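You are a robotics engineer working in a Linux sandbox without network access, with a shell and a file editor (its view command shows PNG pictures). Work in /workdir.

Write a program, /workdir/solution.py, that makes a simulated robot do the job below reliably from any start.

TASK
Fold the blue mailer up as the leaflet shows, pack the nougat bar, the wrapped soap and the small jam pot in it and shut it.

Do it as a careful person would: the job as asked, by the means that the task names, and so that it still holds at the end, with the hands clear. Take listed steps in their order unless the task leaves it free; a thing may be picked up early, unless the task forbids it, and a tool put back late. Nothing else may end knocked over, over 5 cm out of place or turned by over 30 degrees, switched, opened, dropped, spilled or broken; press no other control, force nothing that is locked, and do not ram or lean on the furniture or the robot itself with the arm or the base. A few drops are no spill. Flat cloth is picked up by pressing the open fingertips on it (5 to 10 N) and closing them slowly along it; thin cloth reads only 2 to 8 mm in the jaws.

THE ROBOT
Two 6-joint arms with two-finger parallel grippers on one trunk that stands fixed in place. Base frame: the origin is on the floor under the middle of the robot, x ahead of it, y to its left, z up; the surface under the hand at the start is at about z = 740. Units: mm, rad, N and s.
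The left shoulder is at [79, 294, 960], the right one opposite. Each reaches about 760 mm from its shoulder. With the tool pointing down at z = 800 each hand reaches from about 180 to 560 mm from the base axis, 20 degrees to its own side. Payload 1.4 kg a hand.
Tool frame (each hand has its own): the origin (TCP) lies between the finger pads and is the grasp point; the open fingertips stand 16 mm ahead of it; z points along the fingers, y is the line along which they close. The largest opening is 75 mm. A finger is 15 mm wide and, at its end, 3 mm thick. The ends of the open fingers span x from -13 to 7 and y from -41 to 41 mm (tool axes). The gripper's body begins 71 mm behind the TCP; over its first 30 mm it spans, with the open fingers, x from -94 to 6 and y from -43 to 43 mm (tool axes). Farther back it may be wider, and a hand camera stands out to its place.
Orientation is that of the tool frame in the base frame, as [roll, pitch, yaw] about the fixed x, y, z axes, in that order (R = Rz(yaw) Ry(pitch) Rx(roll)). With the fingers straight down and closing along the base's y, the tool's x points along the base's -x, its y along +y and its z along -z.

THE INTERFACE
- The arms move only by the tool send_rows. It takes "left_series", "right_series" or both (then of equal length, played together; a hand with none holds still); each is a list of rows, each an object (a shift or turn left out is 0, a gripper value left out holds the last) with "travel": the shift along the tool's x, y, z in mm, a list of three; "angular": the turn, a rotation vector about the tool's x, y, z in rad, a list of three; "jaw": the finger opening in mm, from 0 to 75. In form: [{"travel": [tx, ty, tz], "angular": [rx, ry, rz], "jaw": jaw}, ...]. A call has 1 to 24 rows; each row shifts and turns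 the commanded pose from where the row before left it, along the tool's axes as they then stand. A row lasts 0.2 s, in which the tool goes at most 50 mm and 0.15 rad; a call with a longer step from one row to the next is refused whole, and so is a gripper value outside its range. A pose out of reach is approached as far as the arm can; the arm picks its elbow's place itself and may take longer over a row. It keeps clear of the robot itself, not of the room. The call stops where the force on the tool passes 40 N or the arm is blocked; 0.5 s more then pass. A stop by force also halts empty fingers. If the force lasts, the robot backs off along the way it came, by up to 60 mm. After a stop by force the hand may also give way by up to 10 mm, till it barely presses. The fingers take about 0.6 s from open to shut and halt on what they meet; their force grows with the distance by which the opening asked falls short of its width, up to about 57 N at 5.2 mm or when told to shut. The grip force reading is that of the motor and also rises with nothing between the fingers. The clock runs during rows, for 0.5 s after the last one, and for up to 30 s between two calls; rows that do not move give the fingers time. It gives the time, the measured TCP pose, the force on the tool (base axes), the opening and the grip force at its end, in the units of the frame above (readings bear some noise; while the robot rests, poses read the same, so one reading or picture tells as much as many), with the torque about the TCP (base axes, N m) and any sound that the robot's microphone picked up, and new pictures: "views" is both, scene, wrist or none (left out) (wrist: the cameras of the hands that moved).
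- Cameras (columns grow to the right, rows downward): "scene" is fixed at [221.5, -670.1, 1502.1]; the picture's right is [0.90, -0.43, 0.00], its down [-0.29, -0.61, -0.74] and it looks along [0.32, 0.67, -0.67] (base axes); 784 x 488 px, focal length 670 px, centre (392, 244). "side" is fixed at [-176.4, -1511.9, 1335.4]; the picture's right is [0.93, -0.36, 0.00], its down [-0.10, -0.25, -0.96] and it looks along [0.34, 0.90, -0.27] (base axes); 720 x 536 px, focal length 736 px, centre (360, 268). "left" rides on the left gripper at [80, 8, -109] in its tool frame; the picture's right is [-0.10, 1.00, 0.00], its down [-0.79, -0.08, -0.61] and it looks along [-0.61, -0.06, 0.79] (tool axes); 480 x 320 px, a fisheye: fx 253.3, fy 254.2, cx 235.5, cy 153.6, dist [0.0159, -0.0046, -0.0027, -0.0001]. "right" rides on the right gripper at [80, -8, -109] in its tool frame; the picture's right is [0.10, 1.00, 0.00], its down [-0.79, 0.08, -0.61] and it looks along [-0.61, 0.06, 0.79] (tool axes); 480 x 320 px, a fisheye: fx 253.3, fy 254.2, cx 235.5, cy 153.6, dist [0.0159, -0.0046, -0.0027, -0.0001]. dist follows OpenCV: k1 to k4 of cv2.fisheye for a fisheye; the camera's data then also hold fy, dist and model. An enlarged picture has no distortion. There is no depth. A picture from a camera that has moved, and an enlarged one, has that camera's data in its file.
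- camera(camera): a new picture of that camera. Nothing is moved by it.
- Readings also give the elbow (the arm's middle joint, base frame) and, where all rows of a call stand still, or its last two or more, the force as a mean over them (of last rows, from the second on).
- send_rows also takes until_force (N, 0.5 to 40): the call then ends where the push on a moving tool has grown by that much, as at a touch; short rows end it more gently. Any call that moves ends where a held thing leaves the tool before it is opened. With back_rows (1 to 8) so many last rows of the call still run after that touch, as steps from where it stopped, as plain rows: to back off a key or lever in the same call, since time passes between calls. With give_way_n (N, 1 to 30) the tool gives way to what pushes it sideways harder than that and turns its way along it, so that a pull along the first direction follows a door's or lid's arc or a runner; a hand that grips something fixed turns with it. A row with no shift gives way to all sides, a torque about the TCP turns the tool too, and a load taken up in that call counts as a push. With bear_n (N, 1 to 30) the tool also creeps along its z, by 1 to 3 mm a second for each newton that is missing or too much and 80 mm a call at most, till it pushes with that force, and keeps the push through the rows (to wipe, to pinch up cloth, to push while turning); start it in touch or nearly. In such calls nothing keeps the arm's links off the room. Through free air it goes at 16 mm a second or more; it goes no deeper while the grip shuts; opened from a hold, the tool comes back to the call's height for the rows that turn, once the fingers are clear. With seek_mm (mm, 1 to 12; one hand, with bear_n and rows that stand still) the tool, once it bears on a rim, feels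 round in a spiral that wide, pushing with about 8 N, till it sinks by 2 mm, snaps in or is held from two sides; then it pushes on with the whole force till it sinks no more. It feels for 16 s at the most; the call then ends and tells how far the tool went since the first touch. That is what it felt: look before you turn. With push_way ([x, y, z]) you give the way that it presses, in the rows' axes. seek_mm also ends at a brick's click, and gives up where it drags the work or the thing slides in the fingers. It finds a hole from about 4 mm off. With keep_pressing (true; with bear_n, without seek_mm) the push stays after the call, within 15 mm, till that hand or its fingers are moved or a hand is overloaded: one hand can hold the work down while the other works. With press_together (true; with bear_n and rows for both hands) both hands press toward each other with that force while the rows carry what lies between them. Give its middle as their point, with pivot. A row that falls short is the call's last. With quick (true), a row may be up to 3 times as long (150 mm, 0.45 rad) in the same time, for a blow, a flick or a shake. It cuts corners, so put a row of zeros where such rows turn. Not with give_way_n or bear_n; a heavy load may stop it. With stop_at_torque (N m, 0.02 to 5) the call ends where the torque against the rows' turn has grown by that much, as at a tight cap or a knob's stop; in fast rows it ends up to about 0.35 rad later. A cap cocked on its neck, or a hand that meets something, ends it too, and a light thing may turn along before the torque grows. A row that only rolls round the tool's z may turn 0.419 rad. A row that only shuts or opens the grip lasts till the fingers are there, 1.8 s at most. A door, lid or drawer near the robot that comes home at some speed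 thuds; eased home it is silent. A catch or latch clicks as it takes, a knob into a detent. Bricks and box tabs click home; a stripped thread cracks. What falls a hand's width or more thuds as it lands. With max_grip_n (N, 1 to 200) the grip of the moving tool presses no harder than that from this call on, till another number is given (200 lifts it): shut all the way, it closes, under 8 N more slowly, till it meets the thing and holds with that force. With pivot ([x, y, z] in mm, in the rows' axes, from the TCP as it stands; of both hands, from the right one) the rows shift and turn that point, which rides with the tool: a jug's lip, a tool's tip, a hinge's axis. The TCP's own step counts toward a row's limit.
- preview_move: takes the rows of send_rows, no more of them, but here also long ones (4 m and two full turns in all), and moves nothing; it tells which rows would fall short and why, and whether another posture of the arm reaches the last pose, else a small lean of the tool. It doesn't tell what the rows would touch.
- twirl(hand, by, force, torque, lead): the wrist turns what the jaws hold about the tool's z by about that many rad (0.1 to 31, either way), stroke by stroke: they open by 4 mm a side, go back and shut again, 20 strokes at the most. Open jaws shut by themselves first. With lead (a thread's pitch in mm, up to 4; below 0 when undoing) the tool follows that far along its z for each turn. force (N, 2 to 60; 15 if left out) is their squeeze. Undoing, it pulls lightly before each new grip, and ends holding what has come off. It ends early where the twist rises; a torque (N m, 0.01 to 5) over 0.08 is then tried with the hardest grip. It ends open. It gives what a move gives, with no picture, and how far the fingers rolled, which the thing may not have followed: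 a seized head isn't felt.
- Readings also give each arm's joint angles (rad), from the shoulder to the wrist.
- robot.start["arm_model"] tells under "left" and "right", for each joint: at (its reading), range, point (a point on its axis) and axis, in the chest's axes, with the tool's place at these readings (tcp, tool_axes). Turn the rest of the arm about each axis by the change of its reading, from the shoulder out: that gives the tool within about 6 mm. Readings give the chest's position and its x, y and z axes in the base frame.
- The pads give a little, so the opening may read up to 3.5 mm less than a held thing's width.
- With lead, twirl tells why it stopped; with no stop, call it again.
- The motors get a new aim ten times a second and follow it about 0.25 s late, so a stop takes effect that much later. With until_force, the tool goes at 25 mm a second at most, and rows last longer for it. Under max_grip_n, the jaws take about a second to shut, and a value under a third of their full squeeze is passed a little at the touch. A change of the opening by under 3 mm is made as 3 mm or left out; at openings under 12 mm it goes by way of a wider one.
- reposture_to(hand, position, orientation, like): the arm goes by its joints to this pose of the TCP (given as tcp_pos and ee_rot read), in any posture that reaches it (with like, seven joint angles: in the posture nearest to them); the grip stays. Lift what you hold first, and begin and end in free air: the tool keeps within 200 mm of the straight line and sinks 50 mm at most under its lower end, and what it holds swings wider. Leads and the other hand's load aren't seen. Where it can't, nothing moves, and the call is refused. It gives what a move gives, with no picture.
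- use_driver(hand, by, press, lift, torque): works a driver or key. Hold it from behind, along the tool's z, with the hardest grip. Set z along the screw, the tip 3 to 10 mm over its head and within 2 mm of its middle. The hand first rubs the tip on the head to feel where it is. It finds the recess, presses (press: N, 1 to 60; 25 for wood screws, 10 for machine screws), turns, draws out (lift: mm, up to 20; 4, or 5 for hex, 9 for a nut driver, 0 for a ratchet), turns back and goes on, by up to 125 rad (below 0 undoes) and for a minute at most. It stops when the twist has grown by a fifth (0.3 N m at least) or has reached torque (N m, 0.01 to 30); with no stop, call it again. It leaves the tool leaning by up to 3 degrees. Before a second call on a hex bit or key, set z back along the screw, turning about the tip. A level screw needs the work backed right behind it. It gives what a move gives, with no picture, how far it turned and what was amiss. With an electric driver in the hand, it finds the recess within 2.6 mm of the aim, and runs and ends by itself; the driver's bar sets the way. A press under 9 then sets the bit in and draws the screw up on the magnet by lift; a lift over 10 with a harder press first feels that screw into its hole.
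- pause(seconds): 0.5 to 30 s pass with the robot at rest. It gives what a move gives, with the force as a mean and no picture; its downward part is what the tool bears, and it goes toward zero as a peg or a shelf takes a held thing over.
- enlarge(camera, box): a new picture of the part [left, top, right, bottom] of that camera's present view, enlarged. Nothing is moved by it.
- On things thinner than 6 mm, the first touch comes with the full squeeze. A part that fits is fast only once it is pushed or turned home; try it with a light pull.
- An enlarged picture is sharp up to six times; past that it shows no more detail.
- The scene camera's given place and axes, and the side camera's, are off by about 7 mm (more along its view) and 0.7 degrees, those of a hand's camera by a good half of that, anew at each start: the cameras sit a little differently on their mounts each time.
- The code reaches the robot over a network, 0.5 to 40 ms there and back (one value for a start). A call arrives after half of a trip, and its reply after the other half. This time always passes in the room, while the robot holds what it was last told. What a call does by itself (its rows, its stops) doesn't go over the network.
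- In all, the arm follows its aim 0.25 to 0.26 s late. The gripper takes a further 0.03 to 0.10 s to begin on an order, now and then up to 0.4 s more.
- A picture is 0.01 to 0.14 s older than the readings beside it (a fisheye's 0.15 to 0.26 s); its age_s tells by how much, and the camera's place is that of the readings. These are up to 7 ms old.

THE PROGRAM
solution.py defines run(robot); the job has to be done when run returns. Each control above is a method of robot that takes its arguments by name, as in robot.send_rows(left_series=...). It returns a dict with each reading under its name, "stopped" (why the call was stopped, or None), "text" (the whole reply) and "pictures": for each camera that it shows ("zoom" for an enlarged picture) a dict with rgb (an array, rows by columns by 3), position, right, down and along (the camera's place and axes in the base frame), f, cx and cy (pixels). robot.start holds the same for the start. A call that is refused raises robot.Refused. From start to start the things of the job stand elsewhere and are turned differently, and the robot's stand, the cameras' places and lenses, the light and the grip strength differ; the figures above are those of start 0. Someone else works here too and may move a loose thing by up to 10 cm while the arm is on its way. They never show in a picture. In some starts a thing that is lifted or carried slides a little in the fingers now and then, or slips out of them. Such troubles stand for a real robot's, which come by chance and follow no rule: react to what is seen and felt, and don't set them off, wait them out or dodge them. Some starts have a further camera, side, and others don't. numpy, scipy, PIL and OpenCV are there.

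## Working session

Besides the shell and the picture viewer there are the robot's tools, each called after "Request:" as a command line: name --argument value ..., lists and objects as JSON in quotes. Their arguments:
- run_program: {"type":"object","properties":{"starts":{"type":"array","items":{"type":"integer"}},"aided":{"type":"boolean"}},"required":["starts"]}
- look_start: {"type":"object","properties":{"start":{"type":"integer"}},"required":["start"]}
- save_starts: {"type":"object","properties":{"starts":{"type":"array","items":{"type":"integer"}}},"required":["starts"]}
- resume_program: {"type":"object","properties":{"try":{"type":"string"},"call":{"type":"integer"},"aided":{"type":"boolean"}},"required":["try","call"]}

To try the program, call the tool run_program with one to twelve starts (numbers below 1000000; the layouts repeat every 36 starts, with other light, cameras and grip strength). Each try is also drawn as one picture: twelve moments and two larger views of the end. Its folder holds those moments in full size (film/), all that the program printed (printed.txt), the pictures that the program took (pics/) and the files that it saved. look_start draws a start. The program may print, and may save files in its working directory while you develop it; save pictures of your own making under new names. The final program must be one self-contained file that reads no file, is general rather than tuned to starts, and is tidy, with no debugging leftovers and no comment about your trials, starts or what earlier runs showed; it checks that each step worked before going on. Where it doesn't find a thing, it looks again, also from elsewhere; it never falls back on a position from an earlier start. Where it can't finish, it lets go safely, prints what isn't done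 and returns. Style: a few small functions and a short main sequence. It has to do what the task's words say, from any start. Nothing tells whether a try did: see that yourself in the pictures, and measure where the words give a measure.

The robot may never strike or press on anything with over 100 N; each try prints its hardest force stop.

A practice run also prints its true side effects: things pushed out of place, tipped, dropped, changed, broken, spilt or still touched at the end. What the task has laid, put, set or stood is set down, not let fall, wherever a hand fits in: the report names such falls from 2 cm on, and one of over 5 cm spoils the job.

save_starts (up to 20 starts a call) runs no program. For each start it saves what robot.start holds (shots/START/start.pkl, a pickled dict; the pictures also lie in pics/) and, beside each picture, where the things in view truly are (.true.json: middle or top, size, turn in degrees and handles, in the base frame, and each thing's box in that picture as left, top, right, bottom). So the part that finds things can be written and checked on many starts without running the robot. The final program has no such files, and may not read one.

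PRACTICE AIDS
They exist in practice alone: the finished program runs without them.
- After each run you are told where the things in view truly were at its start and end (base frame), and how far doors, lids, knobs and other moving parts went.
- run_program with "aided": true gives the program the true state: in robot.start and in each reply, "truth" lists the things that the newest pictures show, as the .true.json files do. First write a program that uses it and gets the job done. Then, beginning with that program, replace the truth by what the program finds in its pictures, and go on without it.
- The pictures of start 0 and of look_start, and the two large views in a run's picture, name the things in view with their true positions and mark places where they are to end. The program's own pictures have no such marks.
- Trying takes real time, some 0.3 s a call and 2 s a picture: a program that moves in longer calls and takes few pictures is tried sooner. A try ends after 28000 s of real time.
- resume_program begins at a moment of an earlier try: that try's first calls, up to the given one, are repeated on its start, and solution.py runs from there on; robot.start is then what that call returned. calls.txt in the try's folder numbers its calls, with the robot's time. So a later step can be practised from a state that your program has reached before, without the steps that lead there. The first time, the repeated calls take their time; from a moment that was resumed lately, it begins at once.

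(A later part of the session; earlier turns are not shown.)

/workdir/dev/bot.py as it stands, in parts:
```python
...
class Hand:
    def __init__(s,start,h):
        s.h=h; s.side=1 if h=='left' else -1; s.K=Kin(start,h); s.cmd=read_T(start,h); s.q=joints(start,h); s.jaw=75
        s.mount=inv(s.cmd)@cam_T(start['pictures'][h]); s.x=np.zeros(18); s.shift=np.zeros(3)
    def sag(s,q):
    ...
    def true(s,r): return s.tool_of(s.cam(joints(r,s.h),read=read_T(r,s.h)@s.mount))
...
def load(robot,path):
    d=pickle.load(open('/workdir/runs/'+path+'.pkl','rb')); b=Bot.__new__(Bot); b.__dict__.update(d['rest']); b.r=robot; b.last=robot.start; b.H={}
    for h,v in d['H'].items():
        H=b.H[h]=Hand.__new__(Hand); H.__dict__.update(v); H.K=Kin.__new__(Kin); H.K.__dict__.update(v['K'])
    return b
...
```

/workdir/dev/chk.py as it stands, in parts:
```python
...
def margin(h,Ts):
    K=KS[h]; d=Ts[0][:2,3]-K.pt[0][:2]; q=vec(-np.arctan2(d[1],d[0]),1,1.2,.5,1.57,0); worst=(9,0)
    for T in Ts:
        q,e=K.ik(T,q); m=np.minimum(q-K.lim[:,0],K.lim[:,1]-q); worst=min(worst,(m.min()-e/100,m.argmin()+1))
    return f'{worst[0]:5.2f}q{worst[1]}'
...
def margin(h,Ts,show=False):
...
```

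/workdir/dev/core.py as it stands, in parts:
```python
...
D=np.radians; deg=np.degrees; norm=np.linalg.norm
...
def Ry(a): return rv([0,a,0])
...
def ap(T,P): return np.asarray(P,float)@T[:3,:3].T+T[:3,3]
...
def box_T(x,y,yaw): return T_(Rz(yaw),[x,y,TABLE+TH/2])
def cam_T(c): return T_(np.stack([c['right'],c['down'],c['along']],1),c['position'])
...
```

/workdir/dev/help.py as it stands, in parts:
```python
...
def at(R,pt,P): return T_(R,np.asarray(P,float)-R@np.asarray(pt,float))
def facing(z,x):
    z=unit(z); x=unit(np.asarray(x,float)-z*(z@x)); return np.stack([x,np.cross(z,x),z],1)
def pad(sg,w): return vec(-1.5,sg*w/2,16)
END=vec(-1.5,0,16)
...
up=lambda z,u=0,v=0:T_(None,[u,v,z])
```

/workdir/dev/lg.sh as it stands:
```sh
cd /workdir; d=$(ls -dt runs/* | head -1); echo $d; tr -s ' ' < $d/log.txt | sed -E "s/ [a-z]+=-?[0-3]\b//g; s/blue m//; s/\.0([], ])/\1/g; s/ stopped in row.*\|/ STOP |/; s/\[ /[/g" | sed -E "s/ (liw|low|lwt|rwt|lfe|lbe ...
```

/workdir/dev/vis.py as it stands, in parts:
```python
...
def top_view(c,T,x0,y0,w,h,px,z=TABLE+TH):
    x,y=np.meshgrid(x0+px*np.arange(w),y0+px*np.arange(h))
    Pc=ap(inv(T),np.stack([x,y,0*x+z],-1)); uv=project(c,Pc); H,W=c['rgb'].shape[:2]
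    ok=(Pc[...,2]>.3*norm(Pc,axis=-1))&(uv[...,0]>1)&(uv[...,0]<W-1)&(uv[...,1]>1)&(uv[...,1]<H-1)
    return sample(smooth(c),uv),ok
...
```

View /workdir/tmp/a.png

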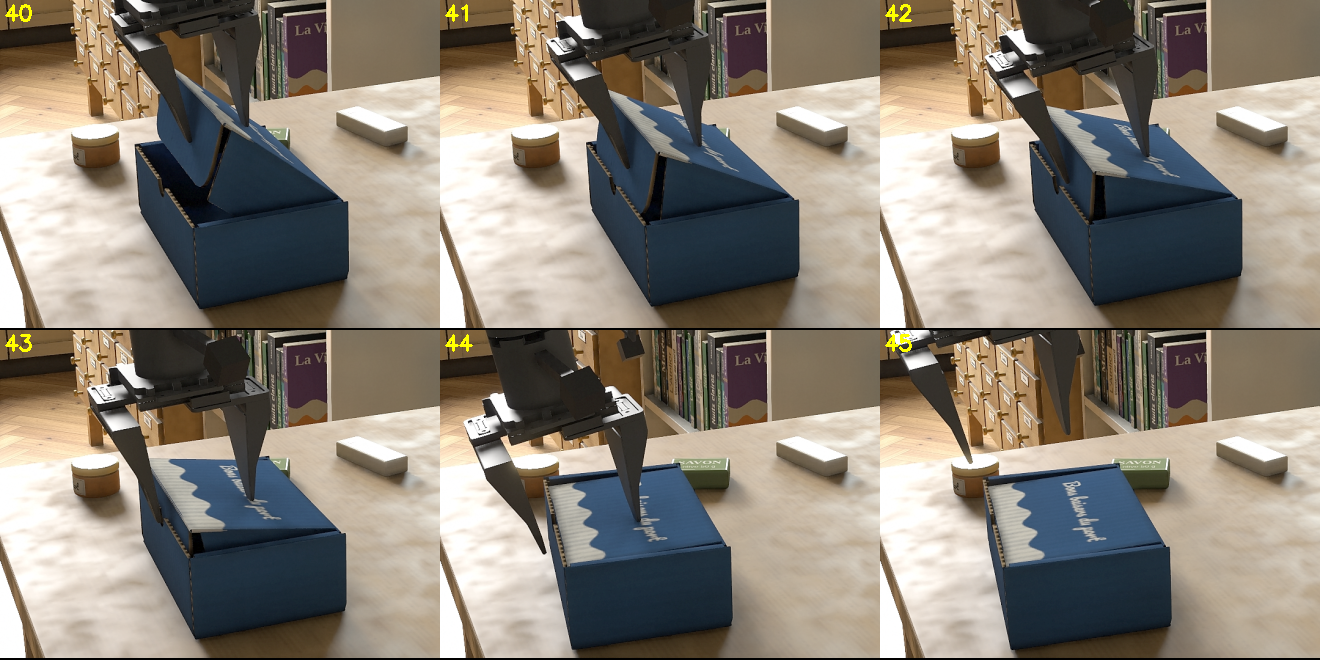

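```bash
cd /workdir
for r in 030 032; do d=$(ls -d runs/${r}_*); echo "== $d"; awk '/^def run\(robot\)/{p=1} p' $d/solution.py; done; for r in 026 029 030; do echo == $r; tr -s ' ' < runs/${r}_start1/log.txt | sed -E "s/ [a-z]+=-?[0-3]\b//g; s/blue m//; s/\.0([], ])/\1/g; s/\[ /[/g" | grep -v -e SNAP -e TEXT| cut -c1-150; done; grep '^d ' runs/027_start1/log.txt
```

```text
== runs/030_start1
def run(robot):
    b=load(robot,'029_start1/down'); tsync(b); h='right'; S=lambda:snap(b,half=110,at=(0,70,40))
    A=lambda a,r=33:panel('front',front=a)@wall_grip(r,-55,25)
    mv(b,h,A(60,80),A(60,50),A(60),jaw=30,step=20); mv(b,h,A(62),A(64),A(66),A(68),jaw=0); mv(b,h,A(90),push=-10*Z); tsync(b); S()
    h='left'
    for wall,a,r,R in(('front',90,35,leaning(10,40,V)),('back',72,22,leaning(25,40,V))):
        P=ear_path(R,wall,a,1,r,range(-20,181,10)); mv(b,h,T_(None,[0,60,90])@P[0],T_(None,[0,20,0])@P[0],P[0],jaw=0)
        mv(b,h,*P[1:12]); mv(b,h,*P[12:19]); mv(b,h,*P[19:]); S(); mv(b,h,*P[-2:11:-2],T_(None,[0,20,70])@P[11])
    S(); save(b,'ears')
== runs/032_start1
def run(robot):
    b=load(robot,'030_start1/ears'); tsync(b)
    G=inv(b.B())@b.aim('right'); N=vec(372,-140,D(-8)); b.go('left',T_(None,[-40,80,60])@b.aim('left'))
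    b.go('right',*[box_T(*(b.box+(N-b.box)*k))@G for k in(.25,.5,.75,1)],step=20); b.box=N; tsync(b); log(b.box)
    b.G=inv(b.B())@b.aim('right'); mv(b,'right',b.G,push=-10*Z)
    P=back_ear(1)
    mv(b,'left',T_(None,[-30,40,90])@P[0],P[0],P[1],jaw=0); snap(b,'scene')
    mv(b,'left',*P[2:],step=15); snap(b)
    mv(b,'left',P[-3],T_(None,[-10,10,70])@P[-3]); snap(b,'scene'); tsync(b); save(b,'ears')
    s=1; u=-12; lean=15; R=straddle(s,45,lean); tip=lambda v,z,w=0,R=R:at(R,pad(-s,w),(u,s*v,z))
    roll=about(vec(0,-s*93,0),U*s*D(7))
    b.run({'left':[b.B()@tip(245,110),b.B()@tip(245,12)],'right':[b.B()@b.G,b.B()@roll@b.G]})
    mv(b,'left',tip(205,12)); mv(b,'right',b.G,push=-10*Z); snap(b,'scene')
    mv(b,'left',tip(198,35),tip(180,62),tip(150,85),step=20); snap(b)
    T,w=caliper(s,75,u,lean); R=T[:3,:3]
    mv(b,'left',tip(120,86,w,R),tip(95,84,w,R),jaw=[w,w],step=15); snap(b)
    mv(b,'left',T,step=15); snap(b); save(b,'roll')
    for fs in((90,105,120),(135,150)):
        Ts,ws=zip(*[caliper(s,f,u,lean) for f in fs]); mv(b,'left',*Ts,jaw=ws); snap(b)
    snap(b,'scene'); wsnap(b,'right')
== 026
 T [357, -116, 741] yaw-90 tilt0
36 r 55.8 to [-83. -26.5 5.2] err [-0.8 -0.7 0. ] F [-0.5 -1.3 1.1] w 72 | [357, -116, 741] yaw-90 tilt0
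37 r 56.8 to [-83. -26.5 1.2] err [-4. -0.7 -3.5] F [-6.1 0.9 28.3] w 71.5 | [357, -116, 741] yaw-90 tilt0
38 r 62.7 to [-82.4 -26.5 1.2] err [-3.3 -1. -2.9] F [-5.2 3.5 28.5] w 67.9 | [357, -116, 741] yaw-90 tilt0
39 r 64.7 to [-77.8 -26.5 20.5] err [0.7 0.3 -3.2] F [-1.5 2.1 27.5] w 61.9 | fw=36 [358, -116, 741] yaw-90 tilt0
40 r 65.6 to [-77.8 -26.5 20.5] err [-2.9 0.3 -0.3] F [-0.4 3.2 30. ] w 73.4 | fw=12 [358, -116, 741] yaw-90 tilt0
41 r 66.9 to [-82.9 -26.5 45.5] err [-0.1 0.1 -1.2] F [3.5 2. -1.9] w 74.9 | fw=12 [359, -116, 742] yaw-90 tilt0
 T fw=12 [359, -116, 742] yaw-90 tilt0
43 r 67.9 to [-83. -26.5 5.2] err [0. 0.8 0.2] F [0.1 0. 3.5] w 72 | fw=12 [359, -116, 742] yaw-90 tilt0
44 r 68.9 to [-83. -26.5 1.2] err [-4.2 -0.5 -3.4] F [-4.8 2.6 29.2] w 71.5 | fw=12 [359, -116, 741] yaw-90 tilt0
45 r 74.8 to [-82.4 -26.5 1.2] err [-2.2 -0.3 -3.8] F [-5.5 2.7 28. ] w 66.7 | fw=12 [359, -116, 741] yaw-90 tilt0
46 r 76.8 to [-77.9 -26.5 20.2] err [3. 0.4 -3. ] F [0.9 2.5 28.5] w 62.9 | fw=51 [359, -116, 741] yaw-90 tilt0
47 r 77.7 to [-77.9 -26.5 20.2] err [-0.9 0.4 -0.3] F [0.3 3.4 31. ] w 73.4 | fw=20 [359, -116, 741] yaw-90 tilt0
48 r 79 to [-82.9 -26.5 45.4] err [-0.5 -0.1 -0.9] F [1.7 -0.5 0.3] w 74.9 | fw=20 [360, -116, 742] yaw-90 tilt0
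 T fw=20 [360, -116, 742] yaw-90 tilt0
50 r 80.4 to [-97.1 -26.5 7.8] err [0.4 -0.3 -0.4] F [-0.3 -0.1 2.6] w 39.8 | fw=20 [360, -116, 742] yaw-90 tilt0
51 r 81.4 to [-92. -26.5 6.3] err [-1.4 -0.8 -1.1] F [-1.9 -0.4 0.7] w 39.8 | fw=20 [360, -116, 742] yaw-90 tilt0
52 r 82.9 to [-94.3 -26.5 8.5] err [-0.3 -0.4 -2. ] F [-1.2 -0.1 3.9] w 31.4 | fw=21 [360, -116, 742] yaw-90 tilt0
53 r 84.3 to [-93.2 -26.5 17. ] err [-1.2 0.2 -2.6] F [-1.1 0.3 -1.2] w 23.5 | fw=30 [360, -117, 742] yaw-91 tilt0
54 r 86.4 to [-66.4 -26.5 41.1] err [-0.7 -1.6 -2.7] F [-1.9 -0.2 2.1] w 2.9 | fw=74 [362, -118, 742] yaw-91 tilt0
55 r 87.4 to [-58. -26.5 44.1] err [0.4 -1.4 -2.7] F [-4. -2.6 1.7] w 2.9 | fw=85 [363, -118, 742] yaw-91 tilt1
56 r 89.8 to [-57.3 -26.5 25.2] err [3.6 -2.5 5.1] F [-2.5 2.1 14.1] w 9.4 | fw=71 [378, -118, 742] yaw-91 tilt0
57 r 95.4 to [-57.3 -26.5 25.4] err [10.4 -2.4 5.8] F [0.9 1. 15.9] w 2.6 | fw=84 [376, -117, 741] yaw-91 tilt0
 T fw=84 [376, -117, 741] yaw-91 tilt0
SAVED pinch at call 59
60 l 96.6 to [-109. 443.3 244. ] err [0.2 0.9 -1.3] F [1.7 -0.8 -1.7] w 74.9 | fw=84 [376, -117, 741] yaw-91 tilt0
61 r 100.8 to [-77.2 -1.8 242.2] err [-2.5 -2.5 -3. ] F [-1.4 1.3 -1.4] w 2.4 | fw=30 [335, -43, 947] yaw-71 tilt48
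62 r 101.5 to [-77.2 -1.8 242.2] err [-2.2 -2.7 -3.2] F [-0.4 0.7 0.4] w 2.4 | fw=30 [335, -44, 947] yaw-71 tilt48
 T fw=30 [335, -44, 947] yaw-71 tilt48
SAVED air at call 63
== 029
 T fw=30 [335, -44, 947] yaw-71 tilt47
72 l 112.2 to [-29.8 -17.6 405.5] err [8.2 0.5 -1.9] F [6.3 -3.1 3.8] w 2.2 | fw=138 bw=6 [320, -101, 1018] yaw-68 tilt80
73 l 113.9 to [-67.1 -18.4 405.2] err [20.5 1. -0.2] F [6.3 -2.5 1.8] w 2.2 | lbe=4 fw=144 rfe=-14 bw=18 lfe=-14 [311, -102, 1019] yaw-67 tilt85
74 l 118.7 to [46.8 125.7 203.6] err [2.6 -2.8 2.2] F [1.8 -4.9 0.8] w 2.2 | fw=14 rfe=-4 l=8 lfe=-4 [327, -42, 938] yaw-71 tilt58
75 l 123.5 to [25.5 95.4 246.1] err [1. -1.4 0.7] F [5. -3.7 3.5] w 2.2 | fw=22 low=-4 rfe=-4 bw=134 lfe=-4 [324, -43, 938] yaw-68 tilt52
76 l 124.8 to [15.3 96.5 244.1] err [8.3 -9. 11.9] F [-0.6 -3.7 1.3] w 2.2 | fw=41 low=-6 rfe=-4 bw=138 [327, -47, 944] yaw-66 tilt38
78 l 126 to [8.5 98.6 240.9] err [10.4 -16.3 23. ] F [5.4 -7.8 7.1] w 2.2 | fw=57 low=-5 rfe=-4 lfe=-4 [327, -52, 950] yaw-66 tilt29
79 l 127.1 to [3. 101.7 236.3] err [10. -20.8 32.2] F [3.8 -8.8 7. ] w 2.4 | lbe=-4 fw=71 low=-4 l=-16 rfe=-4 lfe=-4 [328, -56, 957] yaw-65 tilt22
81 l 130.8 to [48.9 101.4 238.3] err [4.8 2.2 -4.9] F [-1.4 1.4 -2.7] w 2.2 | lbe=6 fw=28 rfe=-4 bw=82 lfe=-4 [326, -39, 938] yaw-70 tilt46
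82 l 133.1 to [65.1 51.2 310.6] err [2.4 -2.2 1.4] F [-0.8 2.4 -3. ] w 2.2 | lbe=4 fw=73 rfe=-4 bw=80 lfe=-4 [349, -59, 974] yaw-74 tilt30
83 l 134.2 to [65.1 51.2 310.6] err [0.8 -1.7 0.1] F [0.9 -0.4 -0.1] w 60.5 | fw=27 rfe=-4 lfe=-4 bw=67 [338, -50, 935] yaw-75 tilt46
84 l 135.4 to [65. 122.7 365.3] err [1.1 -0.4 -2.2] F [-3.6 0. -3. ] w 60.5 | fw=27 rfe=-4 lfe=-4 bw=67 [338, -50, 935] yaw-75 tilt46
SAVED walls at call 84
85 l 138.4 to [64.7 371.6 244. ] err [1.2 -0.2 -0.8] F [-1.7 0.4 0.6] w 60.5 | fw=27 rfe=-4 lfe=-4 bw=67 [338, -50, 935] yaw-75 tilt46
86 r 142.4 to [-57.5 -26.5 33.2] err [4.1 4.7 1.6] F [-3.1 -4.2 5.3] w 2.4 | fw=86 rfe=-4 bw=66 lfe=-4 [433, -181, 742] yaw-117 tilt1
87 r 143.3 to [-57.5 -26.5 33.2] err [1.7 0.1 0.2] F [-0.1 -1.5 1.6] w 39.6 | fw=62 rfe=-4 bw=66 lfe=-4 [434, -182, 742] yaw-116 tilt0
88 r 144.2 to [-57.5 -26.5 93.2] err [0.5 -1.3 -2.4] F [1.8 2.7 -1.9] w 39.6 | fw=57 rfe=-4 bw=67 lfe=-4 [434, -183, 741] yaw-116 tilt0
 T fw=57 rfe=-4 bw=67 lfe=-4 [434, -183, 741] yaw-116 tilt0
SAVED down at call 89
== 030
 T fw=58 bw=67 [434, -182, 741] yaw-116 tilt0
91 r 146.6 to [-72.7 -56.4 29.3] err [0.2 -1.7 -1.8] F [-1.7 -2.2 2.9] w 30.5 | fw=58 bw=67 [434, -182, 741] yaw-116 tilt0
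92 r 147.9 to [-68.6 -56.4 31.3] err [1.4 -0.2 -1.4] F [0.6 3.5 -2.8] w 2.4 | fw=68 bw=66 [435, -182, 742] yaw-117 tilt0
93 r 149.1 to [-56.5 -56.4 33.6] err [0.1 -0.9 -2. ] F [-3.4 -3.3 13.7] w 2.4 | fw=90 bw=66 [435, -182, 741] yaw-117 tilt0
 T fw=90 bw=66 [435, -182, 741] yaw-117 tilt0
96 l 154 to [-74.7 100. 35.3] err [-0.6 -0.5 0.1] F [-1.5 0.8 1. ] w 0 | fw=90 bw=66 [435, -182, 741] yaw-117 tilt0
97 l 156.8 to [-20.6 97.3 35.3] err [-1.6 3.3 -1.6] F [-5.7 2.8 1.2] w 0 | lfe=84 fw=90 bw=66 [435, -182, 741] yaw-117 tilt0
98 l 158.8 to [-34.5 60.7 35.3] err [4.9 0.5 -0.5] F [7.2 -1.1 -0.8] w 0 | lfe=150 fw=90 bw=66 [435, -182, 741] yaw-117 tilt0
99 l 159.7 to [-44.5 26.8 35.3] err [5.3 1. 1.2] F [8.3 -1.2 -0.1] w 0 | lfe=168 fw=90 bw=66 [435, -182, 741] yaw-117 tilt0
101 l 161.5 to [-20.6 117.3 105.3] err [-0.8 0. -3. ] F [-4.3 0.1 -3. ] w 0 | fw=90 lfe=88 [435, -182, 741] yaw-117 tilt0
 unreachable left [538.4 -73.8 852.7] 22.7 [0.6 1.5 0. 1.3 0.9 -1.4]
 unreachable left [569.8 -82.2 850.4] 12.4 [0.6 1.2 0.6 0.9 0.9 -1.4]
 unreachable left [601.2 -90.5 848. ] 27.6 [0.5 1.2 0.6 0.8 0.9 -1.5]
 unreachable left [595. -102.4 818. ] 23.2 [0.6 1.3 0.6 0.8 0.9 -1.4]
 unreachable left [588.9 -114.2 788. ] 20.7 [0.6 1.3 0.6 0.7 1. -1.4]
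 unreachable left [582.8 -126. 758. ] 20.1 [0.6 1.4 0.6 0.6 1. -1.4]
 unreachable left [573.6 -143.8 758. ] 21.7 [0.6 1.4 0.6 0.6 1. -1.3]
102 l 163 to [109.4 85.9 6.5] err [-49.8 46. 96.8] F [-6. 0.9 0.4] w 0 | fw=90 lfe=87 [435, -182, 741] yaw-117 tilt0
 unreachable left [562.9 -119.5 791.6] 6.4 [0.6 1.6 0. 1. 1. -1.4]
 unreachable left [569.1 -139.3 760. ] 19.3 [0.6 1.6 0. 0.9 1. -1.3]
 unreachable left [578.2 -116.8 760.7] 10.1 [0.6 1.5 0.3 0.7 1. -1.4]
 unreachable left [587.3 -94.3 761.5] 7.5 [0.6 1.7 0. 1. 0.9 -1.4]
 unreachable left [575.4 -90.2 765.5] 390.9 [0.6 2.1 0. 1.5 0.9 -1.4]
 unreachable left [569.1 -89.9 767.4] 383 [0.6 2.1 0. 1.5 0.9 -1.4]
 unreachable left [562.7 -90.7 769.1] 381.7 [0.6 2.1 0. 1.5 0.9 -1.4]
 unreachable left [556.5 -92.6 770.6] 381.1 [0.6 2.1 0. 1.5 1. -1.4]
 unreachable left [550.7 -95.5 771.8] 381.1 [0.6 2.1 0. 1.5 1. -1.4]
 unreachable left [545.5 -99.5 772.8] 381.8 [0.6 2.1 0. 1.5 1. -1.4]
 unreachable left [540.9 -104.3 773.3] 383.2 [0.6 2.1 0. 1.5 1. -1.4]
 unreachable left [537.2 -109.7 773.6] 385.1 [0.6 2.1 0. 1.5 1. -1.4]
103 l 164.4 to [61.5 99.4 22.1] err [9.4 9.2 14.1] F [-0.7 0.3 -0.7] w 0 | fw=90 lfe=87 bw=66 [435, -182, 741] yaw-117 tilt0
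104 l 166.7 to [45.6 50.6 27.2] err [7.2 0.8 7. ] F [8.9 -2.4 -2.2] w 0 | fw=90 bw=64 lfe=87 [435, -182, 741] yaw-117 tilt0
105 l 167.7 to [57.9 47.9 23.2] err [6. 0.5 6.3] F [-9.8 1.7 1.1] w 0 | bw=64 fw=90 lfe=87 [435, -182, 741] yaw-117 tilt0
107 l 169.5 to [61.5 119.4 92.1] err [4.3 -0.6 6.3] F [-10.6 0.1 -0.9] w 0 | fw=90 lfe=87 [435, -182, 741] yaw-117 tilt0
SAVED ears at call 108
d [-1.6  4.5 -8.1] [ 0.  -0.7 -9.4]
```

```bash
cd /workdir; cat > tmp/w3.py <<'E'
exec(open('/workdir/dev/chk.py').read())
L=pickle.load(open('tmp/lay2.pkl','rb')); print(type(L), L[0] if not isinstance(L,dict) else list(L.items())[0])
import glob
print(glob.glob('shots/0/*'),glob.glob('shots/0/pics/*'))
E
python3 tmp/w3.py; ls tmp | tr '\n' ' '; python3 -c "
import json;d=json.load(open('/workdir/shots/0/pics/000_scene.true.json'));print(str(d)[:900])"
```

```text
<class 'list'> {'blue mailer': ([346.0, -114.0, 741.0], -109.0, [186.0, 113.0, 3.0]), 'nougat bar': ([480.0, 195.0, 748.0], 162.0, [85.0, 30.0, 17.0]), 'wrapped soap': ([369.0, 214.0, 750.0], 94.0, [58.0, 40.0, 20.0]), 'small jam pot': ([298.0, 192.0, 755.0], 128.0, [45.0, 45.0, 30.0])}
['shots/0/start.pkl', 'shots/0/pics'] ['shots/0/pics/000_scene.png', 'shots/0/pics/000_left.json', 'shots/0/pics/000_left.png', 'shots/0/pics/000_side.true.json', 'shots/0/pics/000_scene.json', 'shots/0/pics/000_scene.true.json', 'shots/0/pics/000_right.true.json', 'shots/0/pics/000_right.png', 'shots/0/pics/000_left.true.json', 'shots/0/pics/000_side.json', 'shots/0/pics/000_right.json', 'shots/0/pics/000_side.png']
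a.png air.py b.png body.py body2.py c1.py cal1.pkl cal14.pkl cal25.pkl fing.py geo.py k.py lay.pkl lay.py lay2.pkl lay2.py m0.png m1.png m2.png mont.py r.py rect.py room.py tops.py w1.py w2.py w3.py {'time_s': 0.0, 'things': [{'name': 'blue mailer', 'centre': [346.0, -114.0, 741.0], 'size': [186.0, 113.0, 3.0], 'yaw': -109.0, 'tilt': 0, 'foot_top_z': [740.0, 743.0], 'box': [254, 339, 346, 461]}, {'name': 'nougat bar', 'centre': [480.0, 195.0, 748.0], 'size': [85.0, 30.0, 17.0], 'yaw': 162.0, 'tilt': 0, 'foot_top_z': [740.0, 757.0], 'box': [320, 220, 338, 239]}, {'name': 'blue mailer inside', 'top': [350.0, -116.0, 743.0], 'size': [142.0, 86.0], 'yaw': -109.0}, {'name': 'wrapped soap', 'centre': [369.0, 214.0, 750.0], 'size': [58.0, 40.0, 20.0], 'yaw': 94.0, 'tilt': 0, 'foot_top_z': [740.0, 760.0]}, {'name': 'small jam pot', 'centre': [298.0, 192.0, 755.0], 'size': [45.0, 45.0, 30.0], 'yaw': 128.0, 'tilt': 0, 'foot_top_z': [740.0, 770.0], 'box': [192, 245, 223, 276]}, {'name': 'blue mailer front wall', 'centre': [264.0, -86.0, 741.0], 'moves': 'turns', 'axis': [0.33, 0.95, 0.0], 'piv
```

```bash
cd /workdir; cat > tmp/w3.py <<'E'
exec(open('/workdir/dev/chk.py').read()); exec(open('/workdir/dev/vis.py').read())
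L=pickle.load(open('tmp/lay2.pkl','rb')); tiles=[]
for i,l in enumerate(L):
    m=l['blue mailer']; yaw=(m[1]+90+180)%360-180; W=box_T(*m[0][:2],D(yaw)); o=f'{i:2d} {m[0][0]:.0f},{m[0][1]:.0f},{yaw:.0f} '
    for n in('nougat bar','wrapped soap','small jam pot'):
        g=l.get(n); o+=f'{n[0]}({g[0][0]:.0f},{g[0][1]:.0f},{g[1]%180:.0f}) ' if g else '- '
    R=lambda a:Ry(D(a))@facing(-Z,-V)
    Ts=[W@up(30)@at(R(-2),pad(-1,72),(-47,-25,1))]+[W@at(R(a),pad(-1,65),(-50,-25,1)) for a in(0,16,32)]
    o+=margin('right',Ts); F=W@at(Ry(-D(14))@facing(-Z,-V),END,(-97,-25,7))
    print(o,'camx',int(min(ap(T,(85,-8,-112))[0] for T in Ts+[F])))
    st=pickle.load(open(f'shots/{i}/start.pkl','rb')); acc=np.zeros((260,200,3),'u1')
    for k in('left','right','side','scene'):
        if k in st['pictures']:
            c=st['pictures'][k]; f,ok=top_view(c,cam_T(c),50,-650,200,260,4.5,740); ok&=f.sum(-1)>110 if k!='left' else ok; acc[ok]=f[ok]
    im=np.ascontiguousarray(acc.transpose(1,0,2)[::-1,::-1,::-1])
    P=lambda x,y:(int(259-(y+650)/4.5),int(199-(x-50)/4.5))
    cv2.polylines(im,[np.array([P(*ap(box_T(395,-280,D(-12)),(u,v,0))[:2]) for u,v in((-56,-93),(56,-93),(56,93),(-56,93))])],True,(0,0,255),1)
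    cv2.putText(im,str(i),(2,14),0,.5,(0,255,255),2); tiles.append(im)
cv2.imwrite('tmp/a.png',np.vstack([np.hstack(tiles[i:i+6]) for i in range(0,36,6)]))
E
python3 tmp/w3.py
```

```text
 0 346,-114,-19 n(480,195,162) w(369,214,94) s(298,192,128)  0.55q4 camx 196
 1 357,-116,0 n(606,113,103) w(484,109,157) s(332,160,83)  0.41q4 camx 236
 2 333,-110,1 n(518,203,109) w(417,172,162) s(238,189,41)  0.46q4 camx 214
 3 326,-225,9 n(386,136,98) w(327,90,95) s(241,167,78)  0.39q3 camx 224
 4 441,-288,-25 n(515,36,166) w(416,-19,17) s(340,20,104)  0.28q4 camx 284
 5 448,-145,14 n(642,175,152) w(467,172,91) s(606,101,90)  0.11q4 camx 358
 6 442,-148,-7 n(647,109,25) w(545,145,156) s(462,127,128)  0.18q4 camx 309
 7 463,-234,-8 n(375,46,15) w(508,44,114) s(357,123,11)  0.16q4 camx 328
 8 456,-181,-5 n(486,140,116) w(684,50,136) s(680,146,36)  0.15q4 camx 326
 9 318,-105,-38 n(407,189,124) w(219,210,26) s(326,184,99)  0.82q4 camx 154
10 474,-308,-27 n(711,-30,100) w(497,14,66) s(417,-14,129)  0.16q4 camx 316
11 442,-174,-11 n(494,120,67) w(675,66,96) s(560,26,3)  0.22q4 camx 302
12 382,-133,5 n(709,197,23) w(549,117,129) s(385,209,110)  0.33q4 camx 271
13 434,-195,-11 n(609,118,167) w(506,79,78) s(393,58,103)  0.26q4 camx 294
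14 340,-13,5 n(656,179,156) w(426,208,84) s(552,200,106)  0.28q4 camx 229
15 395,-182,-15 n(430,151,34) w(596,156,19) s(519,116,106)  0.40q4 camx 250
16 425,-99,-29 n(448,190,6) w(566,181,10) s(300,142,162)  0.36q4 camx 265
17 449,-270,-27 n(525,37,130) w(680,-16,54) s(420,53,148)  0.27q4 camx 291
18 336,-187,20 n(547,151,19) w(360,107,169) s(275,160,121)  0.47q3 camx 261
19 381,-303,19 n(452,-13,89) w(354,19,33) s(553,20,0)  0.09q6 camx 303
20 453,-168,16 n(361,110,152) w(556,84,37) s(401,185,79)  0.12q4 camx 368
21 482,-168,31 n(624,104,9) w(482,64,92) s(396,137,155)  0.03q4 camx 436
22 390,-164,33 n(546,125,122) w(418,125,22) s(300,171,65)  0.31q6 camx 349
23 476,-27,-33 n(618,273,107) w(621,179,69) s(426,239,30) -0.48q4 camx 314
24 468,-321,19 n(713,8,112) w(512,6,34) s(486,124,117)  0.05q6 camx 390
25 378,-53,18 n(436,246,35) w(343,228,2) s(263,235,93)  0.19q4 camx 298
26 363,-165,0 n(685,118,179) w(355,151,163) s(492,150,118)  0.43q4 camx 242
27 424,-146,50 n(572,187,148) w(340,123,9) s(447,122,6) -0.13q6 camx 432
28 446,-189,17 n(519,48,105) w(701,28,124) s(445,53,2)  0.17q4 camx 363
29 480,-230,7 n(700,3,1) w(390,33,150) s(517,113,152)  0.07q4 camx 374
30 416,-180,18 n(581,104,123) w(493,86,15) s(389,103,106)  0.26q4 camx 336
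31 470,-162,25 n(624,239,172) w(580,126,122) s(476,186,5)  0.05q4 camx 408
32 352,-162,-12 n(567,146,130) w(366,173,48) s(274,244,48)  0.51q4 camx 211
33 352,-233,-22 n(465,32,20) w(586,8,45) s(321,22,31)  0.56q4 camx 198
34 350,-266,13 n(335,14,176) w(580,0,98) s(492,96,133)  0.42q6 camx 257
35 425,-181,-11 n(761,147,117) w(453,91,18) s(591,83,178)  0.28q4 camx 285
```

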